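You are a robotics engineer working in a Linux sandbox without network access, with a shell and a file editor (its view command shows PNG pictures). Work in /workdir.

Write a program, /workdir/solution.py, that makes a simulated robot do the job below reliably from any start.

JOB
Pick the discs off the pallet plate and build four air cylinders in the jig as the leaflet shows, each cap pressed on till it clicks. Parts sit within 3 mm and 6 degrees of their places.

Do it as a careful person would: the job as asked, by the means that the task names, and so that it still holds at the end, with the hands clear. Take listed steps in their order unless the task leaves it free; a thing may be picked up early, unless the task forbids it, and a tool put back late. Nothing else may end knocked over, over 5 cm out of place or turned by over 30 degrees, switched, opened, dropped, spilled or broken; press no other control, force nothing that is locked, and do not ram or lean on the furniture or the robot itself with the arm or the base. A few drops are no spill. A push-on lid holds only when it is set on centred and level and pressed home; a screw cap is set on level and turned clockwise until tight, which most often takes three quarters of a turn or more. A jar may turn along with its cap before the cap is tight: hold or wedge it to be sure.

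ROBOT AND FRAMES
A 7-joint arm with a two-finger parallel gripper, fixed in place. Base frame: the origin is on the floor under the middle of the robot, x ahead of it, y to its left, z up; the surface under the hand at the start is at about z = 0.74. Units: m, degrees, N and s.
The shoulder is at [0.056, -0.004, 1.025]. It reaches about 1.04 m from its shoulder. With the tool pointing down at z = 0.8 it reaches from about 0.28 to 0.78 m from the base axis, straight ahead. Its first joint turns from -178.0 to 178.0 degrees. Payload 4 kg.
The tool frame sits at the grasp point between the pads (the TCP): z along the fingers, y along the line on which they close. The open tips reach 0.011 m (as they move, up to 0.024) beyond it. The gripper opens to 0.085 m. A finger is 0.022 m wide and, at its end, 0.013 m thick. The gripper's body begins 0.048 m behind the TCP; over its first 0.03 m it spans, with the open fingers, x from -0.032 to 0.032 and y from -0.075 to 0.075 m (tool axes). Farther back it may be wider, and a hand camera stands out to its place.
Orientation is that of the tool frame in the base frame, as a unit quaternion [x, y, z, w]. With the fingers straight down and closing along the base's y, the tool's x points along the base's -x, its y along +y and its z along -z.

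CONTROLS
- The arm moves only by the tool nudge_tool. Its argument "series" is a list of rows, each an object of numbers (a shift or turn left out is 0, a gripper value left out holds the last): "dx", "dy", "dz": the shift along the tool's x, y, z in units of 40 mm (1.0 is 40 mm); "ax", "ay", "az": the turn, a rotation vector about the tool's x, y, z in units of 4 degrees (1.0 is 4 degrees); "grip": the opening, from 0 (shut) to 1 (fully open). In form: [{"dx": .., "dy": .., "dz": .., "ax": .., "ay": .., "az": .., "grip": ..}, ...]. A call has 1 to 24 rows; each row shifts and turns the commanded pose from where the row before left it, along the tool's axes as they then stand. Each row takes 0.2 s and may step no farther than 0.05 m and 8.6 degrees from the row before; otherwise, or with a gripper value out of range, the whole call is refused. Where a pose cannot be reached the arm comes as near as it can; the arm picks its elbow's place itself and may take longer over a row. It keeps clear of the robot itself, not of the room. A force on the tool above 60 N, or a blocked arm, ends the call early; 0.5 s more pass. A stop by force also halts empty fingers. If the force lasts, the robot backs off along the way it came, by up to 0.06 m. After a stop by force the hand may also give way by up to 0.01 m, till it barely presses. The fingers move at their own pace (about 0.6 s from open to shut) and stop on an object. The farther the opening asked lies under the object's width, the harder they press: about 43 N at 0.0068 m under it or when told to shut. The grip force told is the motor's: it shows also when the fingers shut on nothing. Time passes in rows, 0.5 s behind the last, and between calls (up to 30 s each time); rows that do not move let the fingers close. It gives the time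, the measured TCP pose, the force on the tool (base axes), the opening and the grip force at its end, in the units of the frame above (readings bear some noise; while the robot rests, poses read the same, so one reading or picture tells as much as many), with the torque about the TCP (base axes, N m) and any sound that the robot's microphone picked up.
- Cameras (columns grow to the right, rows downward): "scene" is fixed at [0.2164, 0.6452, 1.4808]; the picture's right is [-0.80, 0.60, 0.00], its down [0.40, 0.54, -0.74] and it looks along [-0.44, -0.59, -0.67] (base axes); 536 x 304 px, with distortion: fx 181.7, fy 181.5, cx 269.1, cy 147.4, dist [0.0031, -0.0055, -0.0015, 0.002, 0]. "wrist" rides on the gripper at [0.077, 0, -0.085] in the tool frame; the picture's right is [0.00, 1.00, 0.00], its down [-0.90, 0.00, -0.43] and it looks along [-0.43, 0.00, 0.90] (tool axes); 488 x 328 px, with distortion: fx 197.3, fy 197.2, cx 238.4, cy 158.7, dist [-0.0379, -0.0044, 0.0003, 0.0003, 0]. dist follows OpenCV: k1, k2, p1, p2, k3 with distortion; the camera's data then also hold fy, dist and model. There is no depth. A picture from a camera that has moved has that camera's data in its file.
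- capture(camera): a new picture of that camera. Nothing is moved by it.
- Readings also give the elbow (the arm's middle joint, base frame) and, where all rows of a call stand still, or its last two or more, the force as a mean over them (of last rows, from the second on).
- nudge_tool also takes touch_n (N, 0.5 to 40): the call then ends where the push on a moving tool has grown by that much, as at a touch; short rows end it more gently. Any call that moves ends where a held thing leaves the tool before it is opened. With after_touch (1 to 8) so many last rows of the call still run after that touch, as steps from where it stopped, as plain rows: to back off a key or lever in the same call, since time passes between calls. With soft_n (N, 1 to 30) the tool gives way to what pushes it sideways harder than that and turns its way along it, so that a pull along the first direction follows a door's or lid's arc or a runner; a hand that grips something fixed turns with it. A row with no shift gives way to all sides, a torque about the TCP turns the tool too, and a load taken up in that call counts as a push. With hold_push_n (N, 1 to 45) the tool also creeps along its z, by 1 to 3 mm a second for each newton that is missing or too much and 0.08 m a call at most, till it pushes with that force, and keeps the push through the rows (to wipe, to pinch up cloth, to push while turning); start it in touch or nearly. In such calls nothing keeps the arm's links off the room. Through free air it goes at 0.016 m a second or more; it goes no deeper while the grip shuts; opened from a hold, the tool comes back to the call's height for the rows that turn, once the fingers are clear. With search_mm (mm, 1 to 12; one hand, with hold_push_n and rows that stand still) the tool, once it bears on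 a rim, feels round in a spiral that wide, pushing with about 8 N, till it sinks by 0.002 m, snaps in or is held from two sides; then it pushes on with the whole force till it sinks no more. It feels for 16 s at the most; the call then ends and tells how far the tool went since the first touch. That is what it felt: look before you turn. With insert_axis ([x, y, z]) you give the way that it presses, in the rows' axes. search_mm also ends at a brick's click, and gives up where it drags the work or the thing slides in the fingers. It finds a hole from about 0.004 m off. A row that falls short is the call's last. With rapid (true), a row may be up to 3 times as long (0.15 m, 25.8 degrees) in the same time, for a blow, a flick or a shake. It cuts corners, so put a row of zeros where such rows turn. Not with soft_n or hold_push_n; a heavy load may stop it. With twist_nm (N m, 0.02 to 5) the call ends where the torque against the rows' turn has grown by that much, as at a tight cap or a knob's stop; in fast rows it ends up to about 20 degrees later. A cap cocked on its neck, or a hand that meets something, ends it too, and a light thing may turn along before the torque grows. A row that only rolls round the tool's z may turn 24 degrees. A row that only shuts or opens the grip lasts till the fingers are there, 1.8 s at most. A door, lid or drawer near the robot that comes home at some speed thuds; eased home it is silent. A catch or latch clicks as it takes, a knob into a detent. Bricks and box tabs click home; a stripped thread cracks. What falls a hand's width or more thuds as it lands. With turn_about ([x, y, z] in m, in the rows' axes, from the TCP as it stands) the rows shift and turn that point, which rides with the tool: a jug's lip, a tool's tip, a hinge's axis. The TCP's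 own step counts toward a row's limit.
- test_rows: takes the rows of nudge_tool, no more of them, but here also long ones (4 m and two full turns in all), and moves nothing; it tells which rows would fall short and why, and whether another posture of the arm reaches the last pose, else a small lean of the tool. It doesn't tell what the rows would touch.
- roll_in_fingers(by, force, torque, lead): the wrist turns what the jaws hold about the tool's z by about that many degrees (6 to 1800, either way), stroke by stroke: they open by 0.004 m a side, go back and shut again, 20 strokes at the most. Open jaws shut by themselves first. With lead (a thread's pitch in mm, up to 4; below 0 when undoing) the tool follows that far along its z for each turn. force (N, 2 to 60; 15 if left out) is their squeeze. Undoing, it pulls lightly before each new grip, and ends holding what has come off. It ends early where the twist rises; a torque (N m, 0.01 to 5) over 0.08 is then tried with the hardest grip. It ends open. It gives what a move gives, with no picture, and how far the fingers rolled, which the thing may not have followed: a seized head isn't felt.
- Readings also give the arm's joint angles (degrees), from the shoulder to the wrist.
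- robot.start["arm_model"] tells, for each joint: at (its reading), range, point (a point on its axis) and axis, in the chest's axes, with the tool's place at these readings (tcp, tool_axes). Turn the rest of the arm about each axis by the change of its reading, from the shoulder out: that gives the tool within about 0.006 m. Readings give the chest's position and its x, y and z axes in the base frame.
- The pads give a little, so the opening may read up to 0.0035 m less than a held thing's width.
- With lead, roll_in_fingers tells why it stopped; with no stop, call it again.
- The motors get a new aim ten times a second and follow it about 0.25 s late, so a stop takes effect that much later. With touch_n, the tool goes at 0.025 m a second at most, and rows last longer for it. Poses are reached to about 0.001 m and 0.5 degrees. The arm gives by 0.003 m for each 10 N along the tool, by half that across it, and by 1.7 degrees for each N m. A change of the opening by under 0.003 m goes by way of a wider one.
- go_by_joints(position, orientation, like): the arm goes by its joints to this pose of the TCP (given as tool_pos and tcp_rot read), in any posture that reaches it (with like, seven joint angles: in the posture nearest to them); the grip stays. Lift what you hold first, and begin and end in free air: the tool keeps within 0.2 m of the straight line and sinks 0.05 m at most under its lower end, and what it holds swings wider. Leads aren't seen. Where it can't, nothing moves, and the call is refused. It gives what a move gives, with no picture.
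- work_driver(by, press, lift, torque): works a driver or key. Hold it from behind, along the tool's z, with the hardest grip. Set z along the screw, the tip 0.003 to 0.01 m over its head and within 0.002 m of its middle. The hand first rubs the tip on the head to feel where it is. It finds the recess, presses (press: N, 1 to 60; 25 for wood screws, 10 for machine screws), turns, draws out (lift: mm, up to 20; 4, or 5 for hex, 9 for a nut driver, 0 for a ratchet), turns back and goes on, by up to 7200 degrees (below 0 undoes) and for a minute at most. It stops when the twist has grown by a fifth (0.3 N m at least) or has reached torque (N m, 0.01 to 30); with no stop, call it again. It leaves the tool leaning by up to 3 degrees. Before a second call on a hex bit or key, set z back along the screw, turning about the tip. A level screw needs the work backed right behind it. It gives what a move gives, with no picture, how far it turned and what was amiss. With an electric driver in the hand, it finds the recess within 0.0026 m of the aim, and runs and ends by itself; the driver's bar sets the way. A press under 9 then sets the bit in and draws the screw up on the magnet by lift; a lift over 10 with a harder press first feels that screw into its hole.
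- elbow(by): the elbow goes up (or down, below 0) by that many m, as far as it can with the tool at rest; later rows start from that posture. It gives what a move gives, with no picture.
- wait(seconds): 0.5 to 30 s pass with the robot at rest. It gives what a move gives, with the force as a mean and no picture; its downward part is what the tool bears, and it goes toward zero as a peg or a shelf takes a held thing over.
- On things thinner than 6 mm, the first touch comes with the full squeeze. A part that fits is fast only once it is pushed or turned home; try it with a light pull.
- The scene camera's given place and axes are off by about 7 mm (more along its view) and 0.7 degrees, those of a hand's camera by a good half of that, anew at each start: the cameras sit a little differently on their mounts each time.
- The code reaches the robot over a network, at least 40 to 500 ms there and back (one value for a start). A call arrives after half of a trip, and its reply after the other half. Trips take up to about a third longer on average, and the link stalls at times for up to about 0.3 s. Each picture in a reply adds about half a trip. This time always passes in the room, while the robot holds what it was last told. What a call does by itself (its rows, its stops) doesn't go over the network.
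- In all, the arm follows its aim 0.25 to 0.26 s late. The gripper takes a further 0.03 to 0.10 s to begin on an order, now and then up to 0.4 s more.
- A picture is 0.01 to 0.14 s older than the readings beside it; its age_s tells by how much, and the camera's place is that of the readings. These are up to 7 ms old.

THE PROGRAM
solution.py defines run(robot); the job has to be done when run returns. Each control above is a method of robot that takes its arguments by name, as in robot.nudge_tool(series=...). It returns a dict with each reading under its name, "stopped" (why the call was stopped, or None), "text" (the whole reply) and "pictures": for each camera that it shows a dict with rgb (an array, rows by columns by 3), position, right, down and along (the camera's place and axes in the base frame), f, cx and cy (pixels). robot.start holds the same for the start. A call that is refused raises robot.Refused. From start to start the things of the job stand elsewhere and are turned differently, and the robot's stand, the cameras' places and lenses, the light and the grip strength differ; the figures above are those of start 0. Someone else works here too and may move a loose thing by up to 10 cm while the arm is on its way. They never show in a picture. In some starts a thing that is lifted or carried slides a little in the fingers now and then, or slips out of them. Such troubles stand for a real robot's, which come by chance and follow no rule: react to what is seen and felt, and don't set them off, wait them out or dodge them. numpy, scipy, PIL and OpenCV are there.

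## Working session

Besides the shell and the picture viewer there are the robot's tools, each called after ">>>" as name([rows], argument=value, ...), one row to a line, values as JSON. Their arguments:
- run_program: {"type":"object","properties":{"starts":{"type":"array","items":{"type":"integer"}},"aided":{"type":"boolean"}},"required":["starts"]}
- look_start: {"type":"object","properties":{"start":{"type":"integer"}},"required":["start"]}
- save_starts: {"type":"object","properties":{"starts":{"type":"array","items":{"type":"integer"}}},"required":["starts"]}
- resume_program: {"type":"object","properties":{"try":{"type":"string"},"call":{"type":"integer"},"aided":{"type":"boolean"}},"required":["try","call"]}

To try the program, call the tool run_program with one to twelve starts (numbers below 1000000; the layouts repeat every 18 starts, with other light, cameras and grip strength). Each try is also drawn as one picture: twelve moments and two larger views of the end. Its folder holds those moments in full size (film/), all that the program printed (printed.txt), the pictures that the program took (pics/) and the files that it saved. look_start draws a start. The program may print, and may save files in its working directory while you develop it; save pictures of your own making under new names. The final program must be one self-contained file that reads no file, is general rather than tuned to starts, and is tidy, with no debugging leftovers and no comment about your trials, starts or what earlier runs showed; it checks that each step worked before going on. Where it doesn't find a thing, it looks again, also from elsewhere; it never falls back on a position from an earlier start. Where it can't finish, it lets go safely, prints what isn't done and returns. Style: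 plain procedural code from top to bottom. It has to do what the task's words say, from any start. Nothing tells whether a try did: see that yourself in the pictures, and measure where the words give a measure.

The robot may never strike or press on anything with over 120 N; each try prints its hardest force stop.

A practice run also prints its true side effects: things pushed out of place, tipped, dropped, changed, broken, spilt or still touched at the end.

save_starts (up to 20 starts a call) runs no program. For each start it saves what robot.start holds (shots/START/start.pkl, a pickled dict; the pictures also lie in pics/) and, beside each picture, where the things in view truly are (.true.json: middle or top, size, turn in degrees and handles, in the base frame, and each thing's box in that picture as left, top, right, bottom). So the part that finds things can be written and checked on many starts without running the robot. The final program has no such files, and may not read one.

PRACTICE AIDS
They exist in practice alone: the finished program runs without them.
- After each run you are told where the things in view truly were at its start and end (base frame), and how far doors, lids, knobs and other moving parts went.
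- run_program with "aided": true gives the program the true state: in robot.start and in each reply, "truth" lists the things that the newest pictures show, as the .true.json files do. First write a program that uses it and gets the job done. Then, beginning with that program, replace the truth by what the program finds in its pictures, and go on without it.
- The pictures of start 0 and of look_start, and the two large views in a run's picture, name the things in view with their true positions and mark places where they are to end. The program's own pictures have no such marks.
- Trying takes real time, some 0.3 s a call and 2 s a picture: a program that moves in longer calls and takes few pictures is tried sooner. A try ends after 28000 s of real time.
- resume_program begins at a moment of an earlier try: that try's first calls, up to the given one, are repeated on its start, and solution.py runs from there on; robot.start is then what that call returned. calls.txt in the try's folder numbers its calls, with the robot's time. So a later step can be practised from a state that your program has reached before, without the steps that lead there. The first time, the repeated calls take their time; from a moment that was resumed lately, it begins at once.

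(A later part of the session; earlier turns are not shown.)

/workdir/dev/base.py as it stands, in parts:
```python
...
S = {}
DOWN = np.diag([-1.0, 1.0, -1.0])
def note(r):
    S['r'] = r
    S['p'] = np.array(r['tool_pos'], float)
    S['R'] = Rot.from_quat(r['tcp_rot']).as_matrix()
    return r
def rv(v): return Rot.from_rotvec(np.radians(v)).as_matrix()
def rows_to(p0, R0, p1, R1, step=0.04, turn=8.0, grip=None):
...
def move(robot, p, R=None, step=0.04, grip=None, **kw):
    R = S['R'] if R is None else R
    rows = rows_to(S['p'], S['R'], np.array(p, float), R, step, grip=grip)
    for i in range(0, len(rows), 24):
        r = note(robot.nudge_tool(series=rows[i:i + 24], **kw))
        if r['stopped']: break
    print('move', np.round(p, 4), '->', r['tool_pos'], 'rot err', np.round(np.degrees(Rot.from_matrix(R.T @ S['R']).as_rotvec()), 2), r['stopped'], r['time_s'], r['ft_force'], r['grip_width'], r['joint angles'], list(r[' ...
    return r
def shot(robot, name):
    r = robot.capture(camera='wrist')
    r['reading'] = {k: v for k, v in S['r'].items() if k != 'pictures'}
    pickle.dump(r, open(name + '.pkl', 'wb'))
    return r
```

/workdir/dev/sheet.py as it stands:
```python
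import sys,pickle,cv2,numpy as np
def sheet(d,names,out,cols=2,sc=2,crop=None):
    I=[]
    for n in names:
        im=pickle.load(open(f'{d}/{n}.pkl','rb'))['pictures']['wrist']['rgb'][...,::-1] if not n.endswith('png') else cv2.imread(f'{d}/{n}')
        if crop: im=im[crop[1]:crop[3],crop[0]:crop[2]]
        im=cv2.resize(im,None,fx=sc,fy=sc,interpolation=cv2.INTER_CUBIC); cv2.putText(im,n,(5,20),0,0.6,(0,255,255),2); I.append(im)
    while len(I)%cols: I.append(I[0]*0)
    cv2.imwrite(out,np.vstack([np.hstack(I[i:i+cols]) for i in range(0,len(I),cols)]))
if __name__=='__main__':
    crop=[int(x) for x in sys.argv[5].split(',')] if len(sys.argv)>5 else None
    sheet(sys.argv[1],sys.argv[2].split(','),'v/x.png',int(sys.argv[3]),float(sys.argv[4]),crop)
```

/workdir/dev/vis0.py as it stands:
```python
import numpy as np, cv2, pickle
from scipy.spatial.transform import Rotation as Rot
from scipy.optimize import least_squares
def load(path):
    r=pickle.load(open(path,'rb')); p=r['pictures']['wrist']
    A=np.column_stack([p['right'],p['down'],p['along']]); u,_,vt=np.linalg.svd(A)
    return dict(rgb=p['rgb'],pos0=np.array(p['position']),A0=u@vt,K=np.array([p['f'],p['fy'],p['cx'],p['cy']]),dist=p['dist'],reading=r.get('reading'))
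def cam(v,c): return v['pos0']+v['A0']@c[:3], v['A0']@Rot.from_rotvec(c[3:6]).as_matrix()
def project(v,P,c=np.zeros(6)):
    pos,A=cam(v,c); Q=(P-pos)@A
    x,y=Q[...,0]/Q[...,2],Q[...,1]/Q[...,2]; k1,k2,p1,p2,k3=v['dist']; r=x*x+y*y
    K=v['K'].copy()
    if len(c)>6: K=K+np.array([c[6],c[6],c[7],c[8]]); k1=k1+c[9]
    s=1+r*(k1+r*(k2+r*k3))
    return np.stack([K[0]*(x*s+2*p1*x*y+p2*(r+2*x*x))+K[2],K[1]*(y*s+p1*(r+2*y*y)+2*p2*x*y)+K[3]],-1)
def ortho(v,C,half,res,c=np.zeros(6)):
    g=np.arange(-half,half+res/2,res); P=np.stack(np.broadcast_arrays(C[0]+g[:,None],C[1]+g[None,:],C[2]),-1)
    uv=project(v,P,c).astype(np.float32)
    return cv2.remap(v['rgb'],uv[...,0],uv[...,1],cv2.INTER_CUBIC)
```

View /workdir/v/x.png

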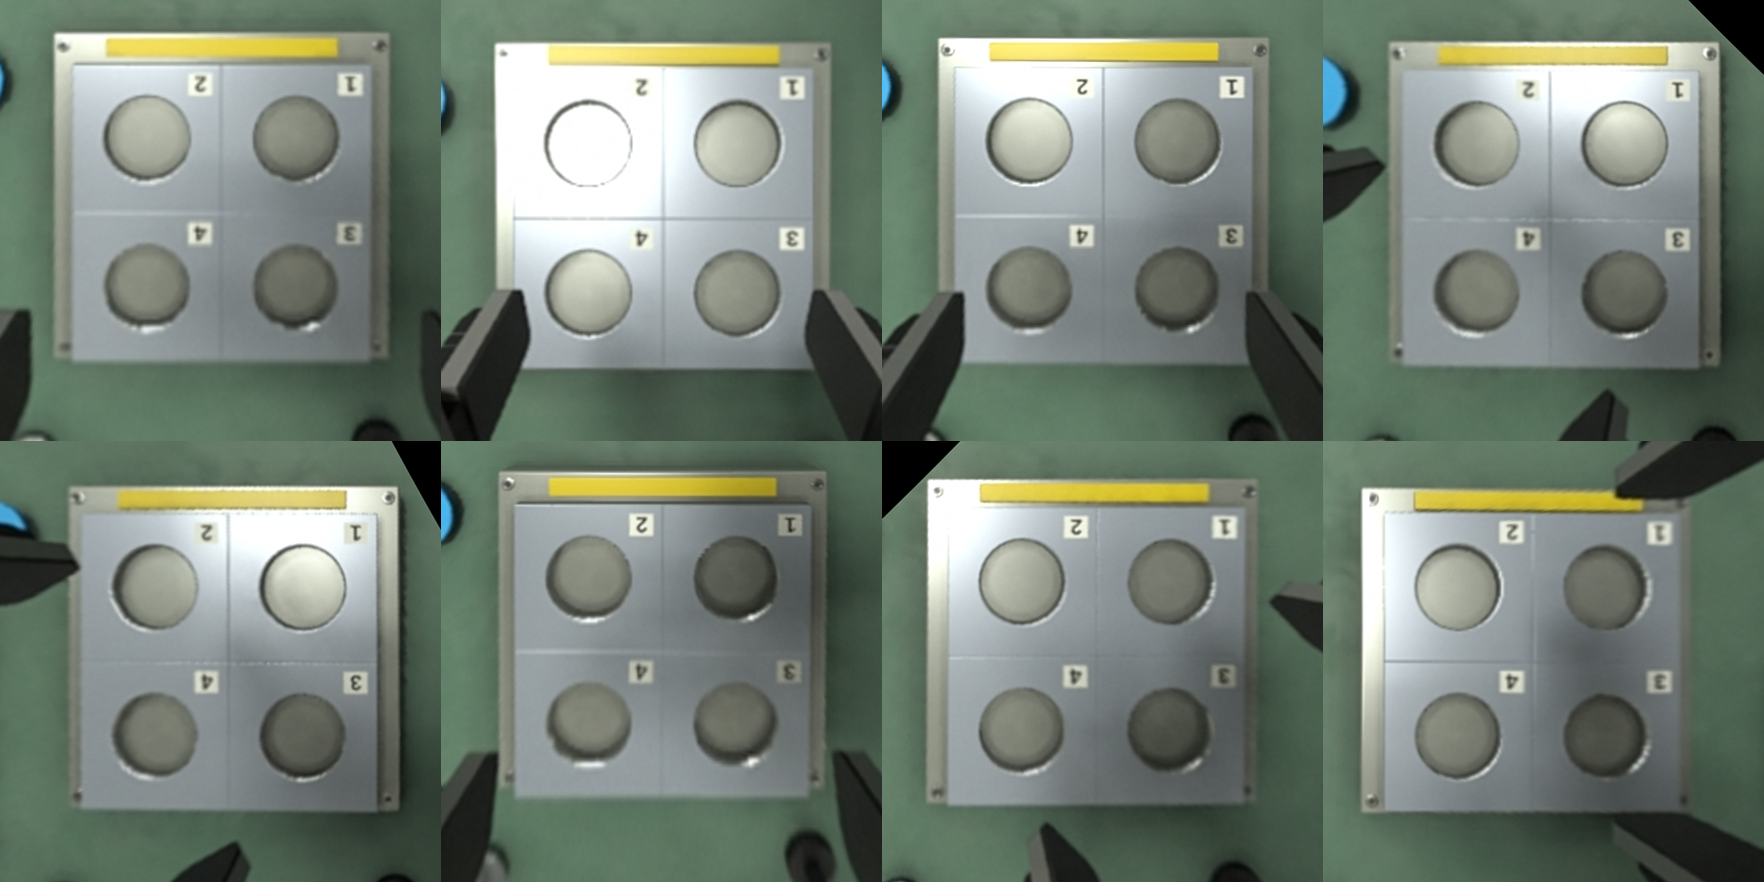

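```bash
cd /workdir; cat > dev/t2.py <<'EOF'
import sys; sys.path.insert(0,'dev')
from vis0 import *
np.set_printoptions(suppress=True,linewidth=150)
for mode in ['cam','tool']:
  for nc in [6,10]:
    V=[load(f'runs/004_start5/j{k}.pkl') for k in [2,0,1,3,4,8,9,10,11,12]]
    if mode=='tool':
        for v in V:
            R=Rot.from_quat(v['reading']['tcp_rot']).as_matrix(); v['pos0']=v['reading']['tool_pos']+R@[0.077,0,-0.085]
    C=np.array([0.5,0.02,0.765])
    F=np.array([[0.39+r*0.0005,-0.09+c*0.0005,z] for r,c,z in [(88,200,.765),(88,350,.765),(236,200,.765),(236,350,.765),(52,112,.76),(52,332,.76)]])
    c=np.zeros(nc)
    for it in range(4):
        obs=[]
        for j,f in enumerate(F):
            g=lambda v,h:cv2.cvtColor(ortho(v,f,h,0.00025,c),cv2.COLOR_RGB2GRAY) if j<4 else ortho(v,f,h,0.00025,c)[...,0].astype(np.float32)-ortho(v,f,h,0.00025,c)[...,2]
            T=g(V[0],0.0055)
            for i,v in enumerate(V):
                m=cv2.matchTemplate(g(v,0.0055+0.006),T,cv2.TM_CCOEFF_NORMED)
                a,b=np.unravel_index(m.argmax(),m.shape)
                if m.max()<0.7 or min(a,b)==0 or max(a,b)==48: continue
                da=(m[a+1,b]-m[a-1,b])/2/(2*m[a,b]-m[a+1,b]-m[a-1,b]); db=(m[a,b+1]-m[a,b-1])/2/(2*m[a,b]-m[a,b+1]-m[a,b-1])
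                obs.append((i,j,project(v,f+np.array([a+da-24,b+db-24,0])*0.00025,c)))
        def res(x):
            return np.concatenate([project(V[i],x[nc:].reshape(-1,3)[j],x[:nc])-uv for i,j,uv in obs])
        s=least_squares(res,np.r_[c,F.ravel()],loss='soft_l1',f_scale=0.3,x_scale='jac'); c=s.x[:nc];F=s.x[nc:].reshape(-1,3)
    r=s.fun.reshape(-1,2)
    print(mode,nc,len(obs),'rms',np.sqrt((r**2).mean()).round(3),'t mm',(c[:3]*1000).round(2),'deg',np.degrees(c[3:6]).round(2),c[6:].round(3)); 
    print((np.sqrt(np.diag(np.linalg.inv(s.jac.T@s.jac)))[:6]*np.sqrt((r**2).mean())*[1e3,1e3,1e3,57,57,57]).round(2))
    print(F.round(4).tolist())
    print([np.mean([r[k] for k,o in enumerate(obs) if o[0]==i],0).round(2).tolist() for i in range(len(V))])
EOF
python3 dev/t2.py
```

```text
cam 6 58 rms 0.223 t mm [-1.31  0.27  0.8 ] deg [-0.68 -0.02 -0.1 ] []
[0.23 0.31 0.88 0.08 0.06 0.27]
[[0.4356, 0.0086, 0.762], [0.4356, 0.0846, 0.7618], [0.5104, 0.0091, 0.7619], [0.511, 0.0852, 0.7619], [0.4176, -0.0357, 0.7572], [0.4177, 0.0752, 0.7571]]
[[0.08, -0.35], [0.03, -0.02], [-0.26, 0.01], [0.05, -0.0], [0.05, 0.21], [0.03, 0.06], [-0.08, 0.02], [0.28, 0.01], [-0.23, 0.09], [0.09, -0.1]]
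cam 10 59 rms 0.222 t mm [-1.27  0.24  1.93] deg [-0.59 -0.08 -0.1 ] [-0.735 -0.166 -0.395 -0.01 ]
[0.23 0.33 1.93 0.3  0.19 0.31]
[[0.4356, 0.0086, 0.7621], [0.4357, 0.0845, 0.7618], [0.5105, 0.0091, 0.762], [0.511, 0.0851, 0.7619], [0.4177, -0.0356, 0.7573], [0.4178, 0.0752, 0.7572]]
[[0.07, -0.31], [0.02, -0.03], [-0.25, -0.0], [0.06, -0.0], [0.06, 0.2], [0.04, 0.06], [-0.09, 0.03], [0.29, 0.02], [-0.19, 0.07], [0.08, -0.12]]
tool 6 57 rms 0.208 t mm [-2.41 -0.17  2.26] deg [-0.78  0.23  0.17] []
[0.24 0.29 0.87 0.07 0.07 0.29]
[[0.437, 0.0077, 0.7624], [0.4373, 0.0832, 0.7622], [0.5119, 0.0076, 0.7624], [0.5122, 0.0832, 0.7625], [0.4186, -0.0363, 0.7576], [0.419, 0.0728, 0.7572]]
[[-0.29, -0.02], [0.13, 0.02], [-0.35, 0.01], [0.02, -0.04], [0.05, -0.07], [0.32, 0.13], [0.11, -0.01], [0.18, -0.05], [-0.19, 0.05], [-0.0, 0.01]]
tool 10 57 rms 0.211 t mm [-2.43 -0.21  2.94] deg [-0.67  0.26  0.11] [ 0.594  0.076 -0.45  -0.004]
[0.25 0.31 1.95 0.33 0.2  0.35]
[[0.4373, 0.0077, 0.7624], [0.4376, 0.0828, 0.7621], [0.5118, 0.0077, 0.7624], [0.5121, 0.0829, 0.7624], [0.4191, -0.0362, 0.7575], [0.4194, 0.0724, 0.7571]]
[[-0.28, -0.01], [0.14, 0.02], [-0.36, 0.01], [0.02, -0.03], [0.05, -0.08], [0.3, 0.15], [0.13, -0.02], [0.18, -0.06], [-0.18, 0.04], [-0.01, 0.0]]
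```

```bash
cd /workdir; cat >> dev/base.py <<'EOF'
def pose(yaw, lean=0):
    return rv([0, 0, yaw]) @ rv([0, -lean, 0]) @ DOWN
def say(tag, r):
    extra = [l for l in r['text'].split('\n') if l.split(':')[0] not in ('time_s','tool_pos','tcp_rot','ft_force','torque','grip_width','grip_force','joint angles','elbow','chest position','chest axes',"joints allow a turn about the tool's z of", 'truth')]
    print(tag, r['time_s'], r['tool_pos'], r['tcp_rot'], 'F', r['ft_force'], 'w', r['grip_width'], r['grip_force'], r['stopped'], extra)
def step(robot, d, n=1, tag='step', grip=None, **kw):
    d = S['R'].T @ np.array(d, float) / 0.04 / n
    row = dict(dx=float(d[0]), dy=float(d[1]), dz=float(d[2]))
    if grip is not None: row['grip'] = grip
    r = note(robot.nudge_tool(series=[row] * n, **kw)); say(tag, r); return r
def grip(robot, w):
    r = note(robot.nudge_tool(series=[dict(grip=w / 0.085)])); say('grip %.4f' % w, r); return r
EOF
cat dev/base.py > solution.py; cat >> solution.py <<'EOF'
def run(robot):
    note(robot.start)
    R = pose(90)
    move(robot, [0.40, -0.05, 0.9], pose(45))
    move(robot, [0.40, -0.05, 0.82], R)
    for i in range(2): step(robot, [0, 0, 0], tag='zero')
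    for i in range(3): move(robot, [0.40, -0.05, 0.82], R)
    for d in [[.001, 0, 0], [.001, 0, 0], [0, .0003, 0], [0, .0003, 0], [0, 0, -.01], [0, 0, -.01], [0, 0, -.01]]: step(robot, d, tag=str(d))
    for w in [0.085, 0.06, 0.05, 0.04, 0.03, 0.02, 0.01, 0.0]:
        grip(robot, w)
        shot(robot, 'g%d' % (w * 1000))
        step(robot, [0, 0, 0.745 - S['p'][2]], n=16, touch_n=3, tag='touch')
        say('wait', note(robot.wait(seconds=0.5)))
        step(robot, [0, 0, 0.012], tag='up')
EOF
```

```text
(no output)
```

>>> run_program(starts=[2], aided=true)

```text
start 2: the program ran to its end; ended at 66 s after 54 calls; force stops 0; side effects: none; picture: runs/005_start2/film.png
truly, at the start (base frame, m): cylinder disc middle [0.509, 0.383, 0.798], turned -90.0 degrees; rod piston middle [0.722, -0.25, 0.755], turned -56.0 degrees; return spring middle [0.567, -0.128, 0.753], turned 89.0 degrees; cylinder disc middle [0.571, 0.257, 0.797], turned -90.0 degrees; rod piston middle [0.545, -0.184, 0.763], turned -151.0 degrees; return spring middle [0.564, -0.309, 0.747], turned 178.0 degrees; cylinder disc middle [0.571, 0.383, 0.798], turned -90.0 degrees; rod piston middle [0.508, -0.329, 0.755], turned -94.0 degrees; return spring middle [0.595, 0.106, 0.745], turned 85.0 degrees; cylinder disc middle [0.509, 0.257, 0.798], turned -90.0 degrees; rod piston middle [0.648, -0.065, 0.755], turned -19.0 degrees; return spring middle [0.456, -0.181, 0.753], turned 32.0 degrees; cylinder cap middle [0.569, -0.056, 0.744], turned -28.0 degrees; cylinder cap middle [0.618, 0.019, 0.744], turned -139.0 degrees; cylinder cap middle [0.627, -0.358, 0.744], turned 94.0 degrees; cylinder cap middle [0.42, -0.245, 0.744], turned -7.0 degrees
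truly, at the end (base frame, m): cylinder disc middle [0.509, 0.383, 0.798], turned -90.0 degrees; rod piston middle [0.722, -0.25, 0.755], turned -56.0 degrees; cylinder disc middle [0.571, 0.257, 0.797], turned -90.0 degrees; rod piston middle [0.545, -0.184, 0.763], turned -151.0 degrees; cylinder disc middle [0.571, 0.383, 0.798], turned -90.0 degrees; rod piston middle [0.508, -0.329, 0.755], turned -94.0 degrees; cylinder disc middle [0.509, 0.257, 0.798], turned -90.0 degrees; rod piston middle [0.648, -0.065, 0.755], turned -19.0 degrees; cylinder cap middle [0.569, -0.056, 0.744], turned -28.0 degrees; cylinder cap middle [0.618, 0.019, 0.744], turned -139.0 degrees; cylinder cap middle [0.627, -0.358, 0.744], turned 94.0 degrees; cylinder cap middle [0.42, -0.245, 0.744], turned -7.0 degrees; pallet plate middle [0.54, 0.32, 0.767], turned 0.0 degrees; leaflet middle [0.804, 0.03, 0.873], turned -90.0 degrees
force: [-0.04, -0.31, 0.02]']
up 47.4 [0.4011, -0.049, 0.7757] [-0.707, 0.708, 0.002, 0.002] F [-0.5, -0.2, 0.3] w 0.0306 0.1 None []
grip 0.0200 48.6 [0.4012, -0.0491, 0.7755] [-0.707, 0.708, 0.002, 0.002] F [0.3, -0.5, -0.3] w 0.0204 0.1 None ['mean force: [-0.12, -0.02, 0.05]']
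touch 51.3 [0.4018, -0.0482, 0.7642] [-0.706, 0.708, 0.002, 0.002] F [0.6, 0.8, 0.1] w 0.0204 0.0 stopped in row 8: the force on the tool changed by as much as was asked; the commanded pose now lies on the row's line, as far along as the tool got ["stopped in row 8: the force on the tool changed by as much as was asked; the commanded pose now lies on the row's line, as far along as the tool got"]
wait 52.5 [0.4018, -0.0481, 0.7643] [-0.706, 0.708, 0.002, 0.002] F [1.2, 0.2, 0.2] w 0.0204 0.0 None ['mean force: [0.2, -0.38, -0.01]']
up 53.5 [0.4015, -0.047, 0.7764] [-0.706, 0.708, 0.001, 0.002] F [0.7, 0.4, -0.1] w 0.0204 0.1 None []
grip 0.0100 54.7 [0.4015, -0.047, 0.7761] [-0.706, 0.708, 0.002, 0.002] F [0.2, -0.2, -0.7] w 0.0103 0.0 None ['mean force: [0.07, -0.18, -0.03]']
touch 57.5 [0.4026, -0.0477, 0.7642] [-0.706, 0.708, 0.002, 0.002] F [-0.2, -0.4, 0.9] w 0.0103 0.0 stopped in row 8: the force on the tool changed by as much as was asked; the commanded pose now lies on the row's line, as far along as the tool got ["stopped in row 8: the force on the tool changed by as much as was asked; the commanded pose now lies on the row's line, as far along as the tool got"]
wait 58.7 [0.4017, -0.0472, 0.7645] [-0.706, 0.708, 0.002, 0.002] F [0.4, -1.2, 0.1] w 0.0103 0.2 None ['mean force: [0.09, -0.32, -0.01]']
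up 59.7 [0.4009, -0.0475, 0.7753] [-0.706, 0.708, 0.001, 0.002] F [-0.7, 0.1, -0.6] w 0.0103 0.0 None []
grip 0.0000 61.0 [0.4009, -0.0475, 0.7751] [-0.706, 0.708, 0.002, 0.002] F [0.2, 0.5, -0.6] w 0.0 26.9 None ['mean force: [0.15, 0.26, -0.13]']
touch 64.0 [0.402, -0.0474, 0.7639] [-0.706, 0.708, 0.002, 0.002] F [-0.1, -0.1, -0.3] w 0.0 26.7 stopped in row 9: the force on the tool changed by as much as was asked; the commanded pose now lies on the row's line, as far along as the tool got ["stopped in row 9: the force on the tool changed by as much as was asked; the commanded pose now lies on the row's line, as far along as the tool got"]
wait 65.2 [0.402, -0.0474, 0.7639] [-0.706, 0.708, 0.002, 0.002] F [0.7, -0.5, -0.1] w 0.0 26.9 None ['mean force: [-0.01, -0.38, 0.12]']
up 66.2 [0.4011, -0.0483, 0.7755] [-0.706, 0.708, 0.001, 0.003] F [0.7, 0.3, 0.3] w 0.0 26.8 None []
```

```bash
cd /workdir; head -30 runs/005_start2/printed.txt | cut -c1-260
```

```text
move [ 0.4  -0.05  0.9 ] -> [0.3992, -0.0497, 0.899] rot err [ 0.02  0.26 -0.03] None 1.9 [0.4, 0.6, -0.3] 0.085 [14.0, 17.2, 28.0, 118.7, -10.8, 46.6, -114.5] []
move [ 0.4  -0.05  0.82] -> [0.4021, -0.0499, 0.8222] rot err [-0.16  0.    0.08] None 3.9 [-0.8, -0.8, 0.0] 0.085 [1.1, 26.4, 12.7, 123.4, -10.8, 31.4, -70.5] []
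zero 4.8 [0.402, -0.0498, 0.8222] [-0.706, 0.708, 0.001, -0.001] F [0.1, 0.2, -0.1] w 0.085 0.1 None ['mean force: [0.0, -0.23, -0.04]']
zero 5.8 [0.402, -0.0499, 0.8222] [-0.706, 0.708, 0.001, -0.001] F [0.2, 0.3, -0.6] w 0.085 0.0 None ['mean force: [-0.05, 0.33, -0.11]']
move [ 0.4  -0.05  0.82] -> [0.3996, -0.0504, 0.8196] rot err [ 0.41  0.08 -0.32] None 6.8 [0.8, -0.2, 0.3] 0.085 [0.8, 26.3, 12.4, 124.5, -11.0, 29.8, -69.8] []
move [ 0.4  -0.05  0.82] -> [0.3996, -0.0504, 0.8196] rot err [-0.16  0.    0.16] None 7.8 [0.7, 0.0, -0.6] 0.085 [0.9, 26.5, 12.6, 124.1, -11.1, 30.5, -70.2] []
move [ 0.4  -0.05  0.82] -> [0.4007, -0.0496, 0.8195] rot err [-0.16  0.    0.16] None 8.9 [0.0, -0.5, -0.4] 0.085 [1.0, 26.6, 12.6, 123.9, -11.1, 30.6, -70.3] []
[0.001, 0, 0] 9.8 [0.4007, -0.0497, 0.8196] [-0.706, 0.708, 0.001, -0.001] F [-0.2, 0.4, -0.3] w 0.085 0.0 None []
[0.001, 0, 0] 10.8 [0.4017, -0.0488, 0.8195] [-0.706, 0.708, 0.001, -0.001] F [0.2, 0.5, 0.1] w 0.085 0.1 None []
[0, 0.0003, 0] 11.8 [0.4017, -0.0489, 0.8195] [-0.706, 0.708, 0.001, -0.001] F [-0.1, 0.3, 0.0] w 0.085 0.1 None []
[0, 0.0003, 0] 12.7 [0.4019, -0.0481, 0.8195] [-0.706, 0.708, 0.001, -0.001] F [0.2, 0.1, -0.6] w 0.085 0.0 None []
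[0, 0, -0.01] 13.7 [0.4018, -0.0482, 0.8101] [-0.706, 0.708, 0.001, -0.001] F [-0.7, 0.1, -0.1] w 0.085 0.1 None []
[0, 0, -0.01] 14.7 [0.4023, -0.0478, 0.7999] [-0.706, 0.708, 0.001, -0.001] F [-0.7, -0.3, -0.6] w 0.085 0.0 None []
[0, 0, -0.01] 15.6 [0.4022, -0.0481, 0.7898] [-0.706, 0.708, 0.001, -0.001] F [-0.6, -0.4, -0.4] w 0.085 0.1 None []
grip 0.0850 16.6 [0.4019, -0.048, 0.7898] [-0.706, 0.708, 0.001, -0.001] F [-0.1, -0.5, 0.7] w 0.085 0.1 None ['mean force: [0.08, -0.08, 0.08]']
touch 20.9 [0.4023, -0.0483, 0.7509] [-0.706, 0.708, 0.001, -0.001] F [0.1, -0.1, 1.0] w 0.085 0.1 stopped in row 16: the force on the tool changed by as much as was asked; the commanded pose now lies on the row's line, as far along as the tool got ["stopped i
wait 22.1 [0.4023, -0.0483, 0.7509] [-0.706, 0.708, 0.001, -0.001] F [0.2, -0.2, -0.2] w 0.085 0.2 None ['mean force: [0.0, 0.03, 0.22]']
up 23.1 [0.4012, -0.0481, 0.7631] [-0.706, 0.708, 0.0, 0.0] F [0.2, -0.3, -0.1] w 0.085 0.1 None []
grip 0.0600 24.2 [0.4012, -0.0479, 0.7627] [-0.706, 0.708, 0.002, 0.002] F [-0.4, 0.3, -0.1] w 0.0605 0.0 None ['mean force: [0.13, -0.01, -0.14]']
touch 26.6 [0.4025, -0.0482, 0.7589] [-0.706, 0.708, 0.002, 0.002] F [-0.3, -0.8, 1.3] w 0.0605 0.1 stopped in row 6: the force on the tool changed by as much as was asked; the commanded pose now lies on the row's line, as far along as the tool got ["stopped i
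wait 27.9 [0.4027, -0.0482, 0.7589] [-0.706, 0.708, 0.002, 0.002] F [0.1, 0.4, 0.2] w 0.0605 0.0 None ['mean force: [-0.27, -0.03, 0.14]']
up 28.9 [0.4009, -0.0479, 0.7712] [-0.706, 0.708, 0.002, 0.002] F [0.0, -0.8, -0.4] w 0.0605 0.0 None []
grip 0.0500 30.0 [0.4011, -0.048, 0.7712] [-0.706, 0.708, 0.002, 0.002] F [0.8, 0.3, 0.8] w 0.0503 0.0 None ['mean force: [0.0, -0.04, 0.17]']
touch 32.8 [0.402, -0.0482, 0.7608] [-0.706, 0.708, 0.002, 0.002] F [-0.6, -0.2, 0.8] w 0.0503 0.1 stopped in row 8: the force on the tool changed by as much as was asked; the commanded pose now lies on the row's line, as far along as the tool got ["stopped in
wait 34.0 [0.402, -0.0483, 0.7608] [-0.706, 0.708, 0.002, 0.002] F [0.2, -0.3, 0.2] w 0.0503 0.1 None ['mean force: [0.05, -0.05, -0.13]']
up 35.0 [0.4012, -0.0484, 0.7731] [-0.706, 0.708, 0.002, 0.002] F [-0.1, 0.3, 1.0] w 0.0503 0.0 None []
grip 0.0400 36.2 [0.4011, -0.0482, 0.7733] [-0.706, 0.708, 0.002, 0.002] F [0.0, -0.4, 0.3] w 0.0405 0.2 None ['mean force: [-0.08, 0.05, 0.02]']
touch 38.9 [0.4016, -0.0481, 0.7625] [-0.706, 0.708, 0.002, 0.002] F [1.0, -0.2, 0.0] w 0.0405 0.0 stopped in row 8: the force on the tool changed by as much as was asked; the commanded pose now lies on the row's line, as far along as the tool got ["stopped in
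wait 40.2 [0.4016, -0.0481, 0.7625] [-0.706, 0.708, 0.002, 0.002] F [-0.2, -0.1, 0.7] w 0.0405 0.0 None ['mean force: [-0.07, -0.09, 0.19]']
up 41.1 [0.4016, -0.0477, 0.7756] [-0.706, 0.708, 0.002, 0.002] F [-0.7, -0.5, 0.8] w 0.0405 0.0 None []
```

```bash
cd /workdir
python3 - <<'EOF'
s=open('dev/base.py').read()
s=s.replace("r['stopped'], extra)","(r['stopped'] or '')[:50], [e[:200] for e in extra if e != r['stopped']])").replace("r['tcp_rot'], 'F'","'F'").replace(", r['grip_width'], r['joint angles'], list(r['pictures']))",", r['grip_width'])")
s+='''
def tip(w): return 0.0243 - (0.057 - np.sqrt(0.057**2 - (w / 2 - 0.006)**2))
def quiet(robot, p, R, step=0.04):
    rows = rows_to(S['p'], S['R'], np.array(p, float), R, step)
    for i in range(0, len(rows), 24):
        r = note(robot.nudge_tool(series=rows[i:i + 24]))
        if r['stopped'] or 'sound' in r['text']: say('!!', r)
def fine(robot, p, R):
    p = np.array(p, float)
    e = []
    for h in [0.009, 0.006, 0.004, 0.002, 0.0]:
        quiet(robot, p + [0, 0, h], R); e.append(((S['p'] - p - [0, 0, h]) * 1000).round(1).tolist())
    print('fine', e)
def over(robot, xy, R, z=0.87):
    quiet(robot, [S['p'][0], S['p'][1], z], S['R'])
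    quiet(robot, [xy[0], xy[1], z], R)
'''
open('dev/base.py','w').write(s)
EOF
cat dev/base.py > solution.py; cat >> solution.py <<'EOF'
def centre_pick(robot, xy, ztip, w, name, wo):
    grip(robot, wo)
    over(robot, xy, pose(180)); fine(robot, [*xy, ztip + tip(w)], pose(180))
    grip(robot, w - 0.004); grip(robot, wo)
    over(robot, xy, pose(90), ztip + 0.06); fine(robot, [*xy, ztip + tip(w)], pose(90))
    shot(robot, name + '_pre')
    grip(robot, w - 0.01)
def run(robot):
    note(robot.start)
    R = pose(90)
    move(robot, [0.45, 0.1, 0.95], pose(60))
    P = [0.4625, 0.1075]
    grip(robot, 0.055)
    over(robot, [0.509, 0.257], R); fine(robot, [0.509, 0.257, 0.797 + tip(0.04)], R)
    grip(robot, 0.03)
    over(robot, P, R); fine(robot, [*P, 0.78 + tip(0.04)], R); shot(robot, 'disc')
    step(robot, [0, 0, -0.02], n=10, touch_n=4, tag='disc down')
    grip(robot, 0.055)
    z = S['p'][2]
    over(robot, P, pose(180), 0.83); fine(robot, [*P, z], pose(180)); grip(robot, 0.035); grip(robot, 0.055)
    over(robot, P, R, 0.83); shot(robot, 'disc_in')
    centre_pick(robot, [0.722, -0.25], 0.764, 0.009, 'piston', 0.03) if 0 else centre_pick(robot, [0.648, -0.065], 0.764, 0.01, 'piston', 0.03)
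    over(robot, P, R); shot(robot, 'piston_hi'); fine(robot, [*P, 0.785 + 0.024 + tip(0.01)], R); shot(robot, 'piston')
    step(robot, [0, 0, -0.03], n=15, touch_n=4, tag='piston down'); shot(robot, 'piston_in')
    grip(robot, 0.03)
    over(robot, P, R, 0.83); shot(robot, 'piston_done')
    centre_pick(robot, [0.456, -0.181], 0.752, 0.015, 'spring', 0.03)
    over(robot, P, R); shot(robot, 'spring_hi'); fine(robot, [*P, 0.794 + 0.004 + tip(0.015)], R); shot(robot, 'spring')
    step(robot, [0, 0, -0.03], n=15, touch_n=3, tag='spring down'); shot(robot, 'spring_in')
    grip(robot, 0.03)
    over(robot, P, R, 0.83); shot(robot, 'spring_done')
    centre_pick(robot, [0.42, -0.245], 0.742, 0.04, 'cap', 0.055)
    over(robot, P, R); shot(robot, 'cap_hi'); fine(robot, [*P, 0.794 + 0.002 + tip(0.04)], R); shot(robot, 'cap')
    step(robot, [0, 0, -0.03], n=15, touch_n=4, tag='cap down'); shot(robot, 'cap_in')
    grip(robot, 0.055)
    over(robot, P, R, 0.83); shot(robot, 'cap_done')
    grip(robot, 0.016)
    fine(robot, [*P, 0.795 + tip(0.016)], R)
    step(robot, [0, 0, -0.02], n=10, touch_n=3, tag='press touch')
    for i in range(14):
        r = step(robot, [0, 0, -0.001], tag='press')
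        if r['ft_force'][2] > 45: break
    over(robot, P, R, 0.83); shot(robot, 'pressed')
EOF
```

```text
(no output)
```

>>> run_program(starts=[2], aided=true)

```text
start 2: the program ran to its end; ended at 189 s after 158 calls; force stops 0; side effects: cyl piston4 is still touched; cyl spring4 is still touched; picture: runs/006_start2/film.png
truly, at the start (base frame, m): cylinder disc middle [0.509, 0.383, 0.798], turned -90.0 degrees; rod piston middle [0.722, -0.25, 0.755], turned -56.0 degrees; return spring middle [0.567, -0.128, 0.753], turned 89.0 degrees; cylinder disc middle [0.571, 0.257, 0.797], turned -90.0 degrees; rod piston middle [0.545, -0.184, 0.763], turned -151.0 degrees; return spring middle [0.564, -0.309, 0.747], turned 178.0 degrees; cylinder disc middle [0.571, 0.383, 0.798], turned -90.0 degrees; rod piston middle [0.508, -0.329, 0.755], turned -94.0 degrees; return spring middle [0.595, 0.106, 0.745], turned 85.0 degrees; cylinder disc middle [0.509, 0.257, 0.798], turned -90.0 degrees; rod piston middle [0.648, -0.065, 0.755], turned -19.0 degrees; return spring middle [0.456, -0.181, 0.753], turned 32.0 degrees; cylinder cap middle [0.569, -0.056, 0.744], turned -28.0 degrees; cylinder cap middle [0.618, 0.019, 0.744], turned -139.0 degrees; cylinder cap middle [0.627, -0.358, 0.744], turned 94.0 degrees; cylinder cap middle [0.42, -0.245, 0.744], turned -7.0 degrees
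truly, at the end (base frame, m): cylinder disc middle [0.509, 0.383, 0.798], turned -90.0 degrees; rod piston middle [0.722, -0.25, 0.755], turned -56.0 degrees; cylinder disc middle [0.571, 0.257, 0.797], turned -90.0 degrees; rod piston middle [0.545, -0.184, 0.763], turned -151.0 degrees; cylinder disc middle [0.571, 0.383, 0.798], turned -90.0 degrees; rod piston middle [0.508, -0.329, 0.755], turned -94.0 degrees; return spring middle [0.595, 0.106, 0.745], turned 85.0 degrees; cylinder disc middle [0.462, 0.109, 0.768], turned -80.0 degrees; rod piston middle [0.456, 0.11, 0.799], turned -18.0 degrees; return spring middle [0.466, 0.111, 0.811], turned 77.0 degrees; cylinder cap middle [0.569, -0.056, 0.744], turned -28.0 degrees; cylinder cap middle [0.618, 0.019, 0.744], turned -139.0 degrees; cylinder cap middle [0.627, -0.358, 0.744], turned 94.0 degrees; cylinder cap middle [0.413, -0.245, 0.744], turned -10.0 degrees; pallet plate middle [0.54, 0.32, 0.767], turned 0.0 degrees; leaflet middle [0.804, 0.03, 0.873], turned -90.0 degrees
 force: [0.18, -0.04, 0.07]']
grip 0.0550 123.4 [0.4632, 0.1074, 0.8303] F [0.0, 0.1, 0.1] w 0.0552 0.0  ['mean force: [-0.02, 0.19, 0.13]']
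fine [[-0.6, -0.4, -0.4], [0.0, 0.7, 0.1], [1.3, -0.3, 0.6], [-0.7, -0.4, 0.7], [-0.2, -0.3, -0.5]]
grip 0.0360 134.5 [0.4205, -0.2451, 0.7642] F [0.4, -0.1, 0.3] w 0.0397 13.6  ['mean force: [-0.01, -0.09, 0.06]']
grip 0.0550 135.7 [0.4203, -0.2451, 0.7641] F [0.4, 0.1, 0.2] w 0.0547 0.2  ['mean force: [-0.16, -0.25, -0.39]']
fine [[-0.7, -0.3, -0.3], [-0.5, 0.7, 0.4], [0.6, 0.3, -0.1], [0.5, 0.0, 1.2], [1.0, 0.1, 2.8]]
grip 0.0300 146.8 [0.4247, -0.2462, 0.7708] F [5.1, -0.2, 12.6] w 0.0322 9.3  ['mean force: [3.86, 0.91, 11.48]']
!! 148.1 [0.42, -0.2466, 0.7977] F [-0.8, 0.5, -0.6] w 0.0289 0.0 stopped in row 3: the held thing left the tool; th []
fine [[0.1, -0.7, -1.8], [-0.4, -0.6, 0.4], [-1.0, -0.9, -0.2], [0.4, 0.7, 0.5], [1.2, 0.4, -0.1]]
cap down 159.4 [0.4632, 0.1081, 0.8044] F [-0.3, -0.3, 0.8] w 0.0289 0.0 stopped in row 10: the force on the tool changed b []
grip 0.0550 161.0 [0.4632, 0.1081, 0.8044] F [-0.1, -0.7, -0.1] w 0.0552 0.1  ['mean force: [0.14, 0.06, 0.14]']
grip 0.0160 164.8 [0.4621, 0.1076, 0.8292] F [-0.4, 0.2, 0.7] w 0.0162 0.1  ['mean force: [-0.07, 0.05, -0.06]']
fine [[-0.1, 0.1, -1.2], [0.6, -0.4, -0.4], [-0.7, -0.3, 0.5], [-0.3, 0.1, 0.5], [0.2, 0.6, 0.2]]
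press touch 171.2 [0.4642, 0.1078, 0.8162] F [0.6, -0.9, 1.7] w 0.0168 1.2 stopped in row 4: the force on the tool changed by []
press 172.2 [0.4637, 0.1069, 0.8157] F [0.9, 0.1, 1.9] w 0.0168 1.2  []
press 173.2 [0.464, 0.1069, 0.815] F [1.4, 0.0, 3.6] w 0.0173 1.7  []
press 174.2 [0.4639, 0.1069, 0.8147] F [1.8, -0.9, 3.6] w 0.0173 1.9  []
press 175.2 [0.4642, 0.1068, 0.8142] F [2.3, -0.3, 5.8] w 0.0175 2.3  []
press 176.1 [0.4642, 0.1068, 0.8141] F [2.8, -0.3, 5.2] w 0.0175 2.9  []
press 177.1 [0.4643, 0.1069, 0.8138] F [1.4, -1.1, 8.0] w 0.0181 3.4  []
press 178.1 [0.4643, 0.1069, 0.8138] F [1.1, -1.2, 9.5] w 0.0181 4.9  []
press 179.1 [0.4646, 0.107, 0.8136] F [-0.2, -1.0, 9.4] w 0.0181 4.8  []
press 180.1 [0.4644, 0.1068, 0.8134] F [1.0, -0.2, 12.1] w 0.0181 5.5  []
press 181.0 [0.4647, 0.1071, 0.8129] F [1.3, -0.8, 14.1] w 0.0189 5.5  []
press 182.0 [0.4648, 0.1073, 0.8125] F [0.1, -1.6, 16.8] w 0.0189 6.7  []
press 183.5 [0.465, 0.1061, 0.807] F [3.2, -1.6, 5.8] w 0.0201 11.5  []
press 184.5 [0.4651, 0.1068, 0.806] F [3.7, -2.5, 5.9] w 0.0203 11.8  []
press 185.4 [0.4652, 0.1068, 0.8053] F [2.8, -2.9, 7.4] w 0.0203 11.9  []
```

```bash
cd /workdir; head -48 runs/006_start2/printed.txt | cut -c1-200; python3 dev/sheet.py runs/006_start2 disc,disc_in,piston_pre,piston,piston_in,piston_done,spring_pre,spring,spring_in,spring_done,cap_pre,cap,cap_in,cap_done,pressed,spring_hi 4 3 160,100,320,250
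```

```text
move [0.45 0.1  0.95] -> [0.4508, 0.0995, 0.9478] rot err [ 0.06 -0.1   0.25] None 3.1 [0.5, 0.5, -0.3] 0.085
grip 0.0550 5.2 [0.4498, 0.0997, 0.9478] F [0.1, 0.4, 0.5] w 0.0551 0.0  ['mean force: [-0.17, -0.15, -0.01]']
fine [[-0.2, -0.6, -0.1], [-0.3, -0.5, -0.3], [0.3, 0.4, 0.2], [-0.1, 0.4, 0.1], [0.1, 0.2, -0.2]]
grip 0.0300 14.4 [0.5091, 0.2571, 0.8193] F [-0.8, -0.7, 0.1] w 0.0399 31.2  ['mean force: [0.0, -0.16, -0.13]']
fine [[-0.8, -0.1, 1.0], [0.6, -0.4, -1.0], [-0.9, 0.0, -0.3], [0.8, -0.2, 1.0], [-0.6, 0.2, -1.5]]
disc down 25.2 [0.4625, 0.1074, 0.7896] F [-0.5, 0.0, 0.2] w 0.0399 30.6 stopped in row 8: the force on the tool changed by []
grip 0.0550 26.4 [0.462, 0.1063, 0.7897] F [0.4, -0.4, -0.2] w 0.0548 0.0  ['mean force: [-0.12, -0.03, 0.15]']
fine [[-0.8, 0.3, 0.0], [0.1, 0.0, 0.0], [0.2, 0.3, 1.2], [-0.6, -0.6, -0.5], [0.8, -0.1, 0.7]]
grip 0.0350 36.8 [0.4632, 0.1075, 0.7895] F [-0.5, 0.9, 0.0] w 0.0399 20.8  ['mean force: [0.06, 0.23, 0.06]']
grip 0.0550 38.0 [0.4632, 0.1075, 0.7895] F [0.3, -1.0, -0.1] w 0.0552 0.0  ['mean force: [0.16, 0.25, 0.24]']
grip 0.0300 44.3 [0.4635, 0.1079, 0.8308] F [-0.8, 0.3, -1.6] w 0.0298 0.1  ['mean force: [-0.02, 0.14, 0.11]']
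fine [[3.0, 0.6, -0.5], [-0.9, -1.0, -0.8], [0.3, 0.2, 0.5], [-0.7, -0.6, -0.4], [-0.8, -0.1, 0.2]]
grip 0.0060 54.8 [0.6473, -0.0655, 0.7884] F [0.2, 0.4, 0.1] w 0.0095 23.9  ['mean force: [-0.11, 0.07, 0.18]']
grip 0.0300 56.0 [0.6473, -0.0655, 0.7885] F [-0.9, -0.2, -0.2] w 0.0295 0.0  ['mean force: [0.05, -0.4, 0.06]']
fine [[-0.1, -0.1, 1.0], [0.7, 0.3, -1.2], [0.0, -0.6, 0.3], [-0.9, 0.2, 0.2], [0.1, -0.1, 0.0]]
grip 0.0000 66.8 [0.648, -0.0649, 0.7883] F [0.7, -0.1, -0.2] w 0.0095 35.6  ['mean force: [-0.13, -0.33, 0.01]']
fine [[0.9, -0.2, 0.6], [0.0, -0.8, 0.2], [0.4, 0.1, 0.2], [0.3, 0.2, -0.8], [-0.8, 0.4, 0.5]]
piston down 79.9 [0.4614, 0.1068, 0.8092] F [0.2, -0.5, 0.6] w 0.0095 36.3 stopped in row 15: the force on the tool changed b []
grip 0.0300 81.5 [0.4615, 0.1069, 0.8092] F [-0.8, -0.9, 1.3] w 0.0303 0.1  ['mean force: [0.32, -0.1, 0.06]']
grip 0.0300 84.7 [0.4626, 0.1064, 0.8292] F [-0.5, 0.3, -0.9] w 0.0303 0.1  ['mean force: [-0.16, -0.11, -0.23]']
fine [[0.6, -1.7, -0.9], [1.5, 0.9, 1.4], [0.0, -0.2, -0.4], [0.4, -0.6, -0.8], [-0.1, 0.8, 0.5]]
grip 0.0110 95.6 [0.456, -0.1803, 0.7769] F [-0.5, -1.0, 0.7] w 0.0152 18.2  ['mean force: [0.36, -0.17, -0.17]']
grip 0.0300 96.8 [0.4561, -0.1803, 0.7769] F [-0.3, 0.8, 1.1] w 0.0303 0.1  ['mean force: [-0.17, 0.02, -0.31]']
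fine [[-0.1, -0.4, -0.7], [0.4, 0.6, 0.2], [-0.8, -0.5, -0.1], [0.5, 0.7, 0.0], [0.1, -0.4, 1.1]]
grip 0.0050 107.4 [0.4563, -0.1814, 0.7772] F [0.1, 0.4, 0.2] w 0.0156 32.8  ['mean force: [-0.1, 0.03, -0.03]']
fine [[-0.3, 0.2, -0.2], [-0.3, 0.1, 0.8], [0.6, 0.2, -0.4], [-0.7, 0.2, 0.8], [0.8, 0.1, 0.1]]
spring down 118.3 [0.4635, 0.1076, 0.8209] F [-0.4, 0.8, 0.6] w 0.0156 33.2 stopped in row 4: the force on the tool changed by []
grip 0.0300 119.9 [0.4635, 0.1076, 0.8209] F [-0.4, 0.7, 0.5] w 0.03 0.0  ['mean force: [0.18, -0.04, 0.07]']
grip 0.0550 123.4 [0.4632, 0.1074, 0.8303] F [0.0, 0.1, 0.1] w 0.0552 0.0  ['mean force: [-0.02, 0.19, 0.13]']
fine [[-0.6, -0.4, -0.4], [0.0, 0.7, 0.1], [1.3, -0.3, 0.6], [-0.7, -0.4, 0.7], [-0.2, -0.3, -0.5]]
grip 0.0360 134.5 [0.4205, -0.2451, 0.7642] F [0.4, -0.1, 0.3] w 0.0397 13.6  ['mean force: [-0.01, -0.09, 0.06]']
grip 0.0550 135.7 [0.4203, -0.2451, 0.7641] F [0.4, 0.1, 0.2] w 0.0547 0.2  ['mean force: [-0.16, -0.25, -0.39]']
fine [[-0.7, -0.3, -0.3], [-0.5, 0.7, 0.4], [0.6, 0.3, -0.1], [0.5, 0.0, 1.2], [1.0, 0.1, 2.8]]
grip 0.0300 146.8 [0.4247, -0.2462, 0.7708] F [5.1, -0.2, 12.6] w 0.0322 9.3  ['mean force: [3.86, 0.91, 11.48]']
!! 148.1 [0.42, -0.2466, 0.7977] F [-0.8, 0.5, -0.6] w 0.0289 0.0 stopped in row 3: the held thing left the tool; th []
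fine [[0.1, -0.7, -1.8], [-0.4, -0.6, 0.4], [-1.0, -0.9, -0.2], [0.4, 0.7, 0.5], [1.2, 0.4, -0.1]]
cap down 159.4 [0.4632, 0.1081, 0.8044] F [-0.3, -0.3, 0.8] w 0.0289 0.0 stopped in row 10: the force on the tool changed b []
grip 0.0550 161.0 [0.4632, 0.1081, 0.8044] F [-0.1, -0.7, -0.1] w 0.0552 0.1  ['mean force: [0.14, 0.06, 0.14]']
grip 0.0160 164.8 [0.4621, 0.1076, 0.8292] F [-0.4, 0.2, 0.7] w 0.0162 0.1  ['mean force: [-0.07, 0.05, -0.06]']
fine [[-0.1, 0.1, -1.2], [0.6, -0.4, -0.4], [-0.7, -0.3, 0.5], [-0.3, 0.1, 0.5], [0.2, 0.6, 0.2]]
press touch 171.2 [0.4642, 0.1078, 0.8162] F [0.6, -0.9, 1.7] w 0.0168 1.2 stopped in row 4: the force on the tool changed by []
press 172.2 [0.4637, 0.1069, 0.8157] F [0.9, 0.1, 1.9] w 0.0168 1.2  []
press 173.2 [0.464, 0.1069, 0.815] F [1.4, 0.0, 3.6] w 0.0173 1.7  []
press 174.2 [0.4639, 0.1069, 0.8147] F [1.8, -0.9, 3.6] w 0.0173 1.9  []
press 175.2 [0.4642, 0.1068, 0.8142] F [2.3, -0.3, 5.8] w 0.0175 2.3  []
press 176.1 [0.4642, 0.1068, 0.8141] F [2.8, -0.3, 5.2] w 0.0175 2.9  []
press 177.1 [0.4643, 0.1069, 0.8138] F [1.4, -1.1, 8.0] w 0.0181 3.4  []
press 178.1 [0.4643, 0.1069, 0.8138] F [1.1, -1.2, 9.5] w 0.0181 4.9  []
```

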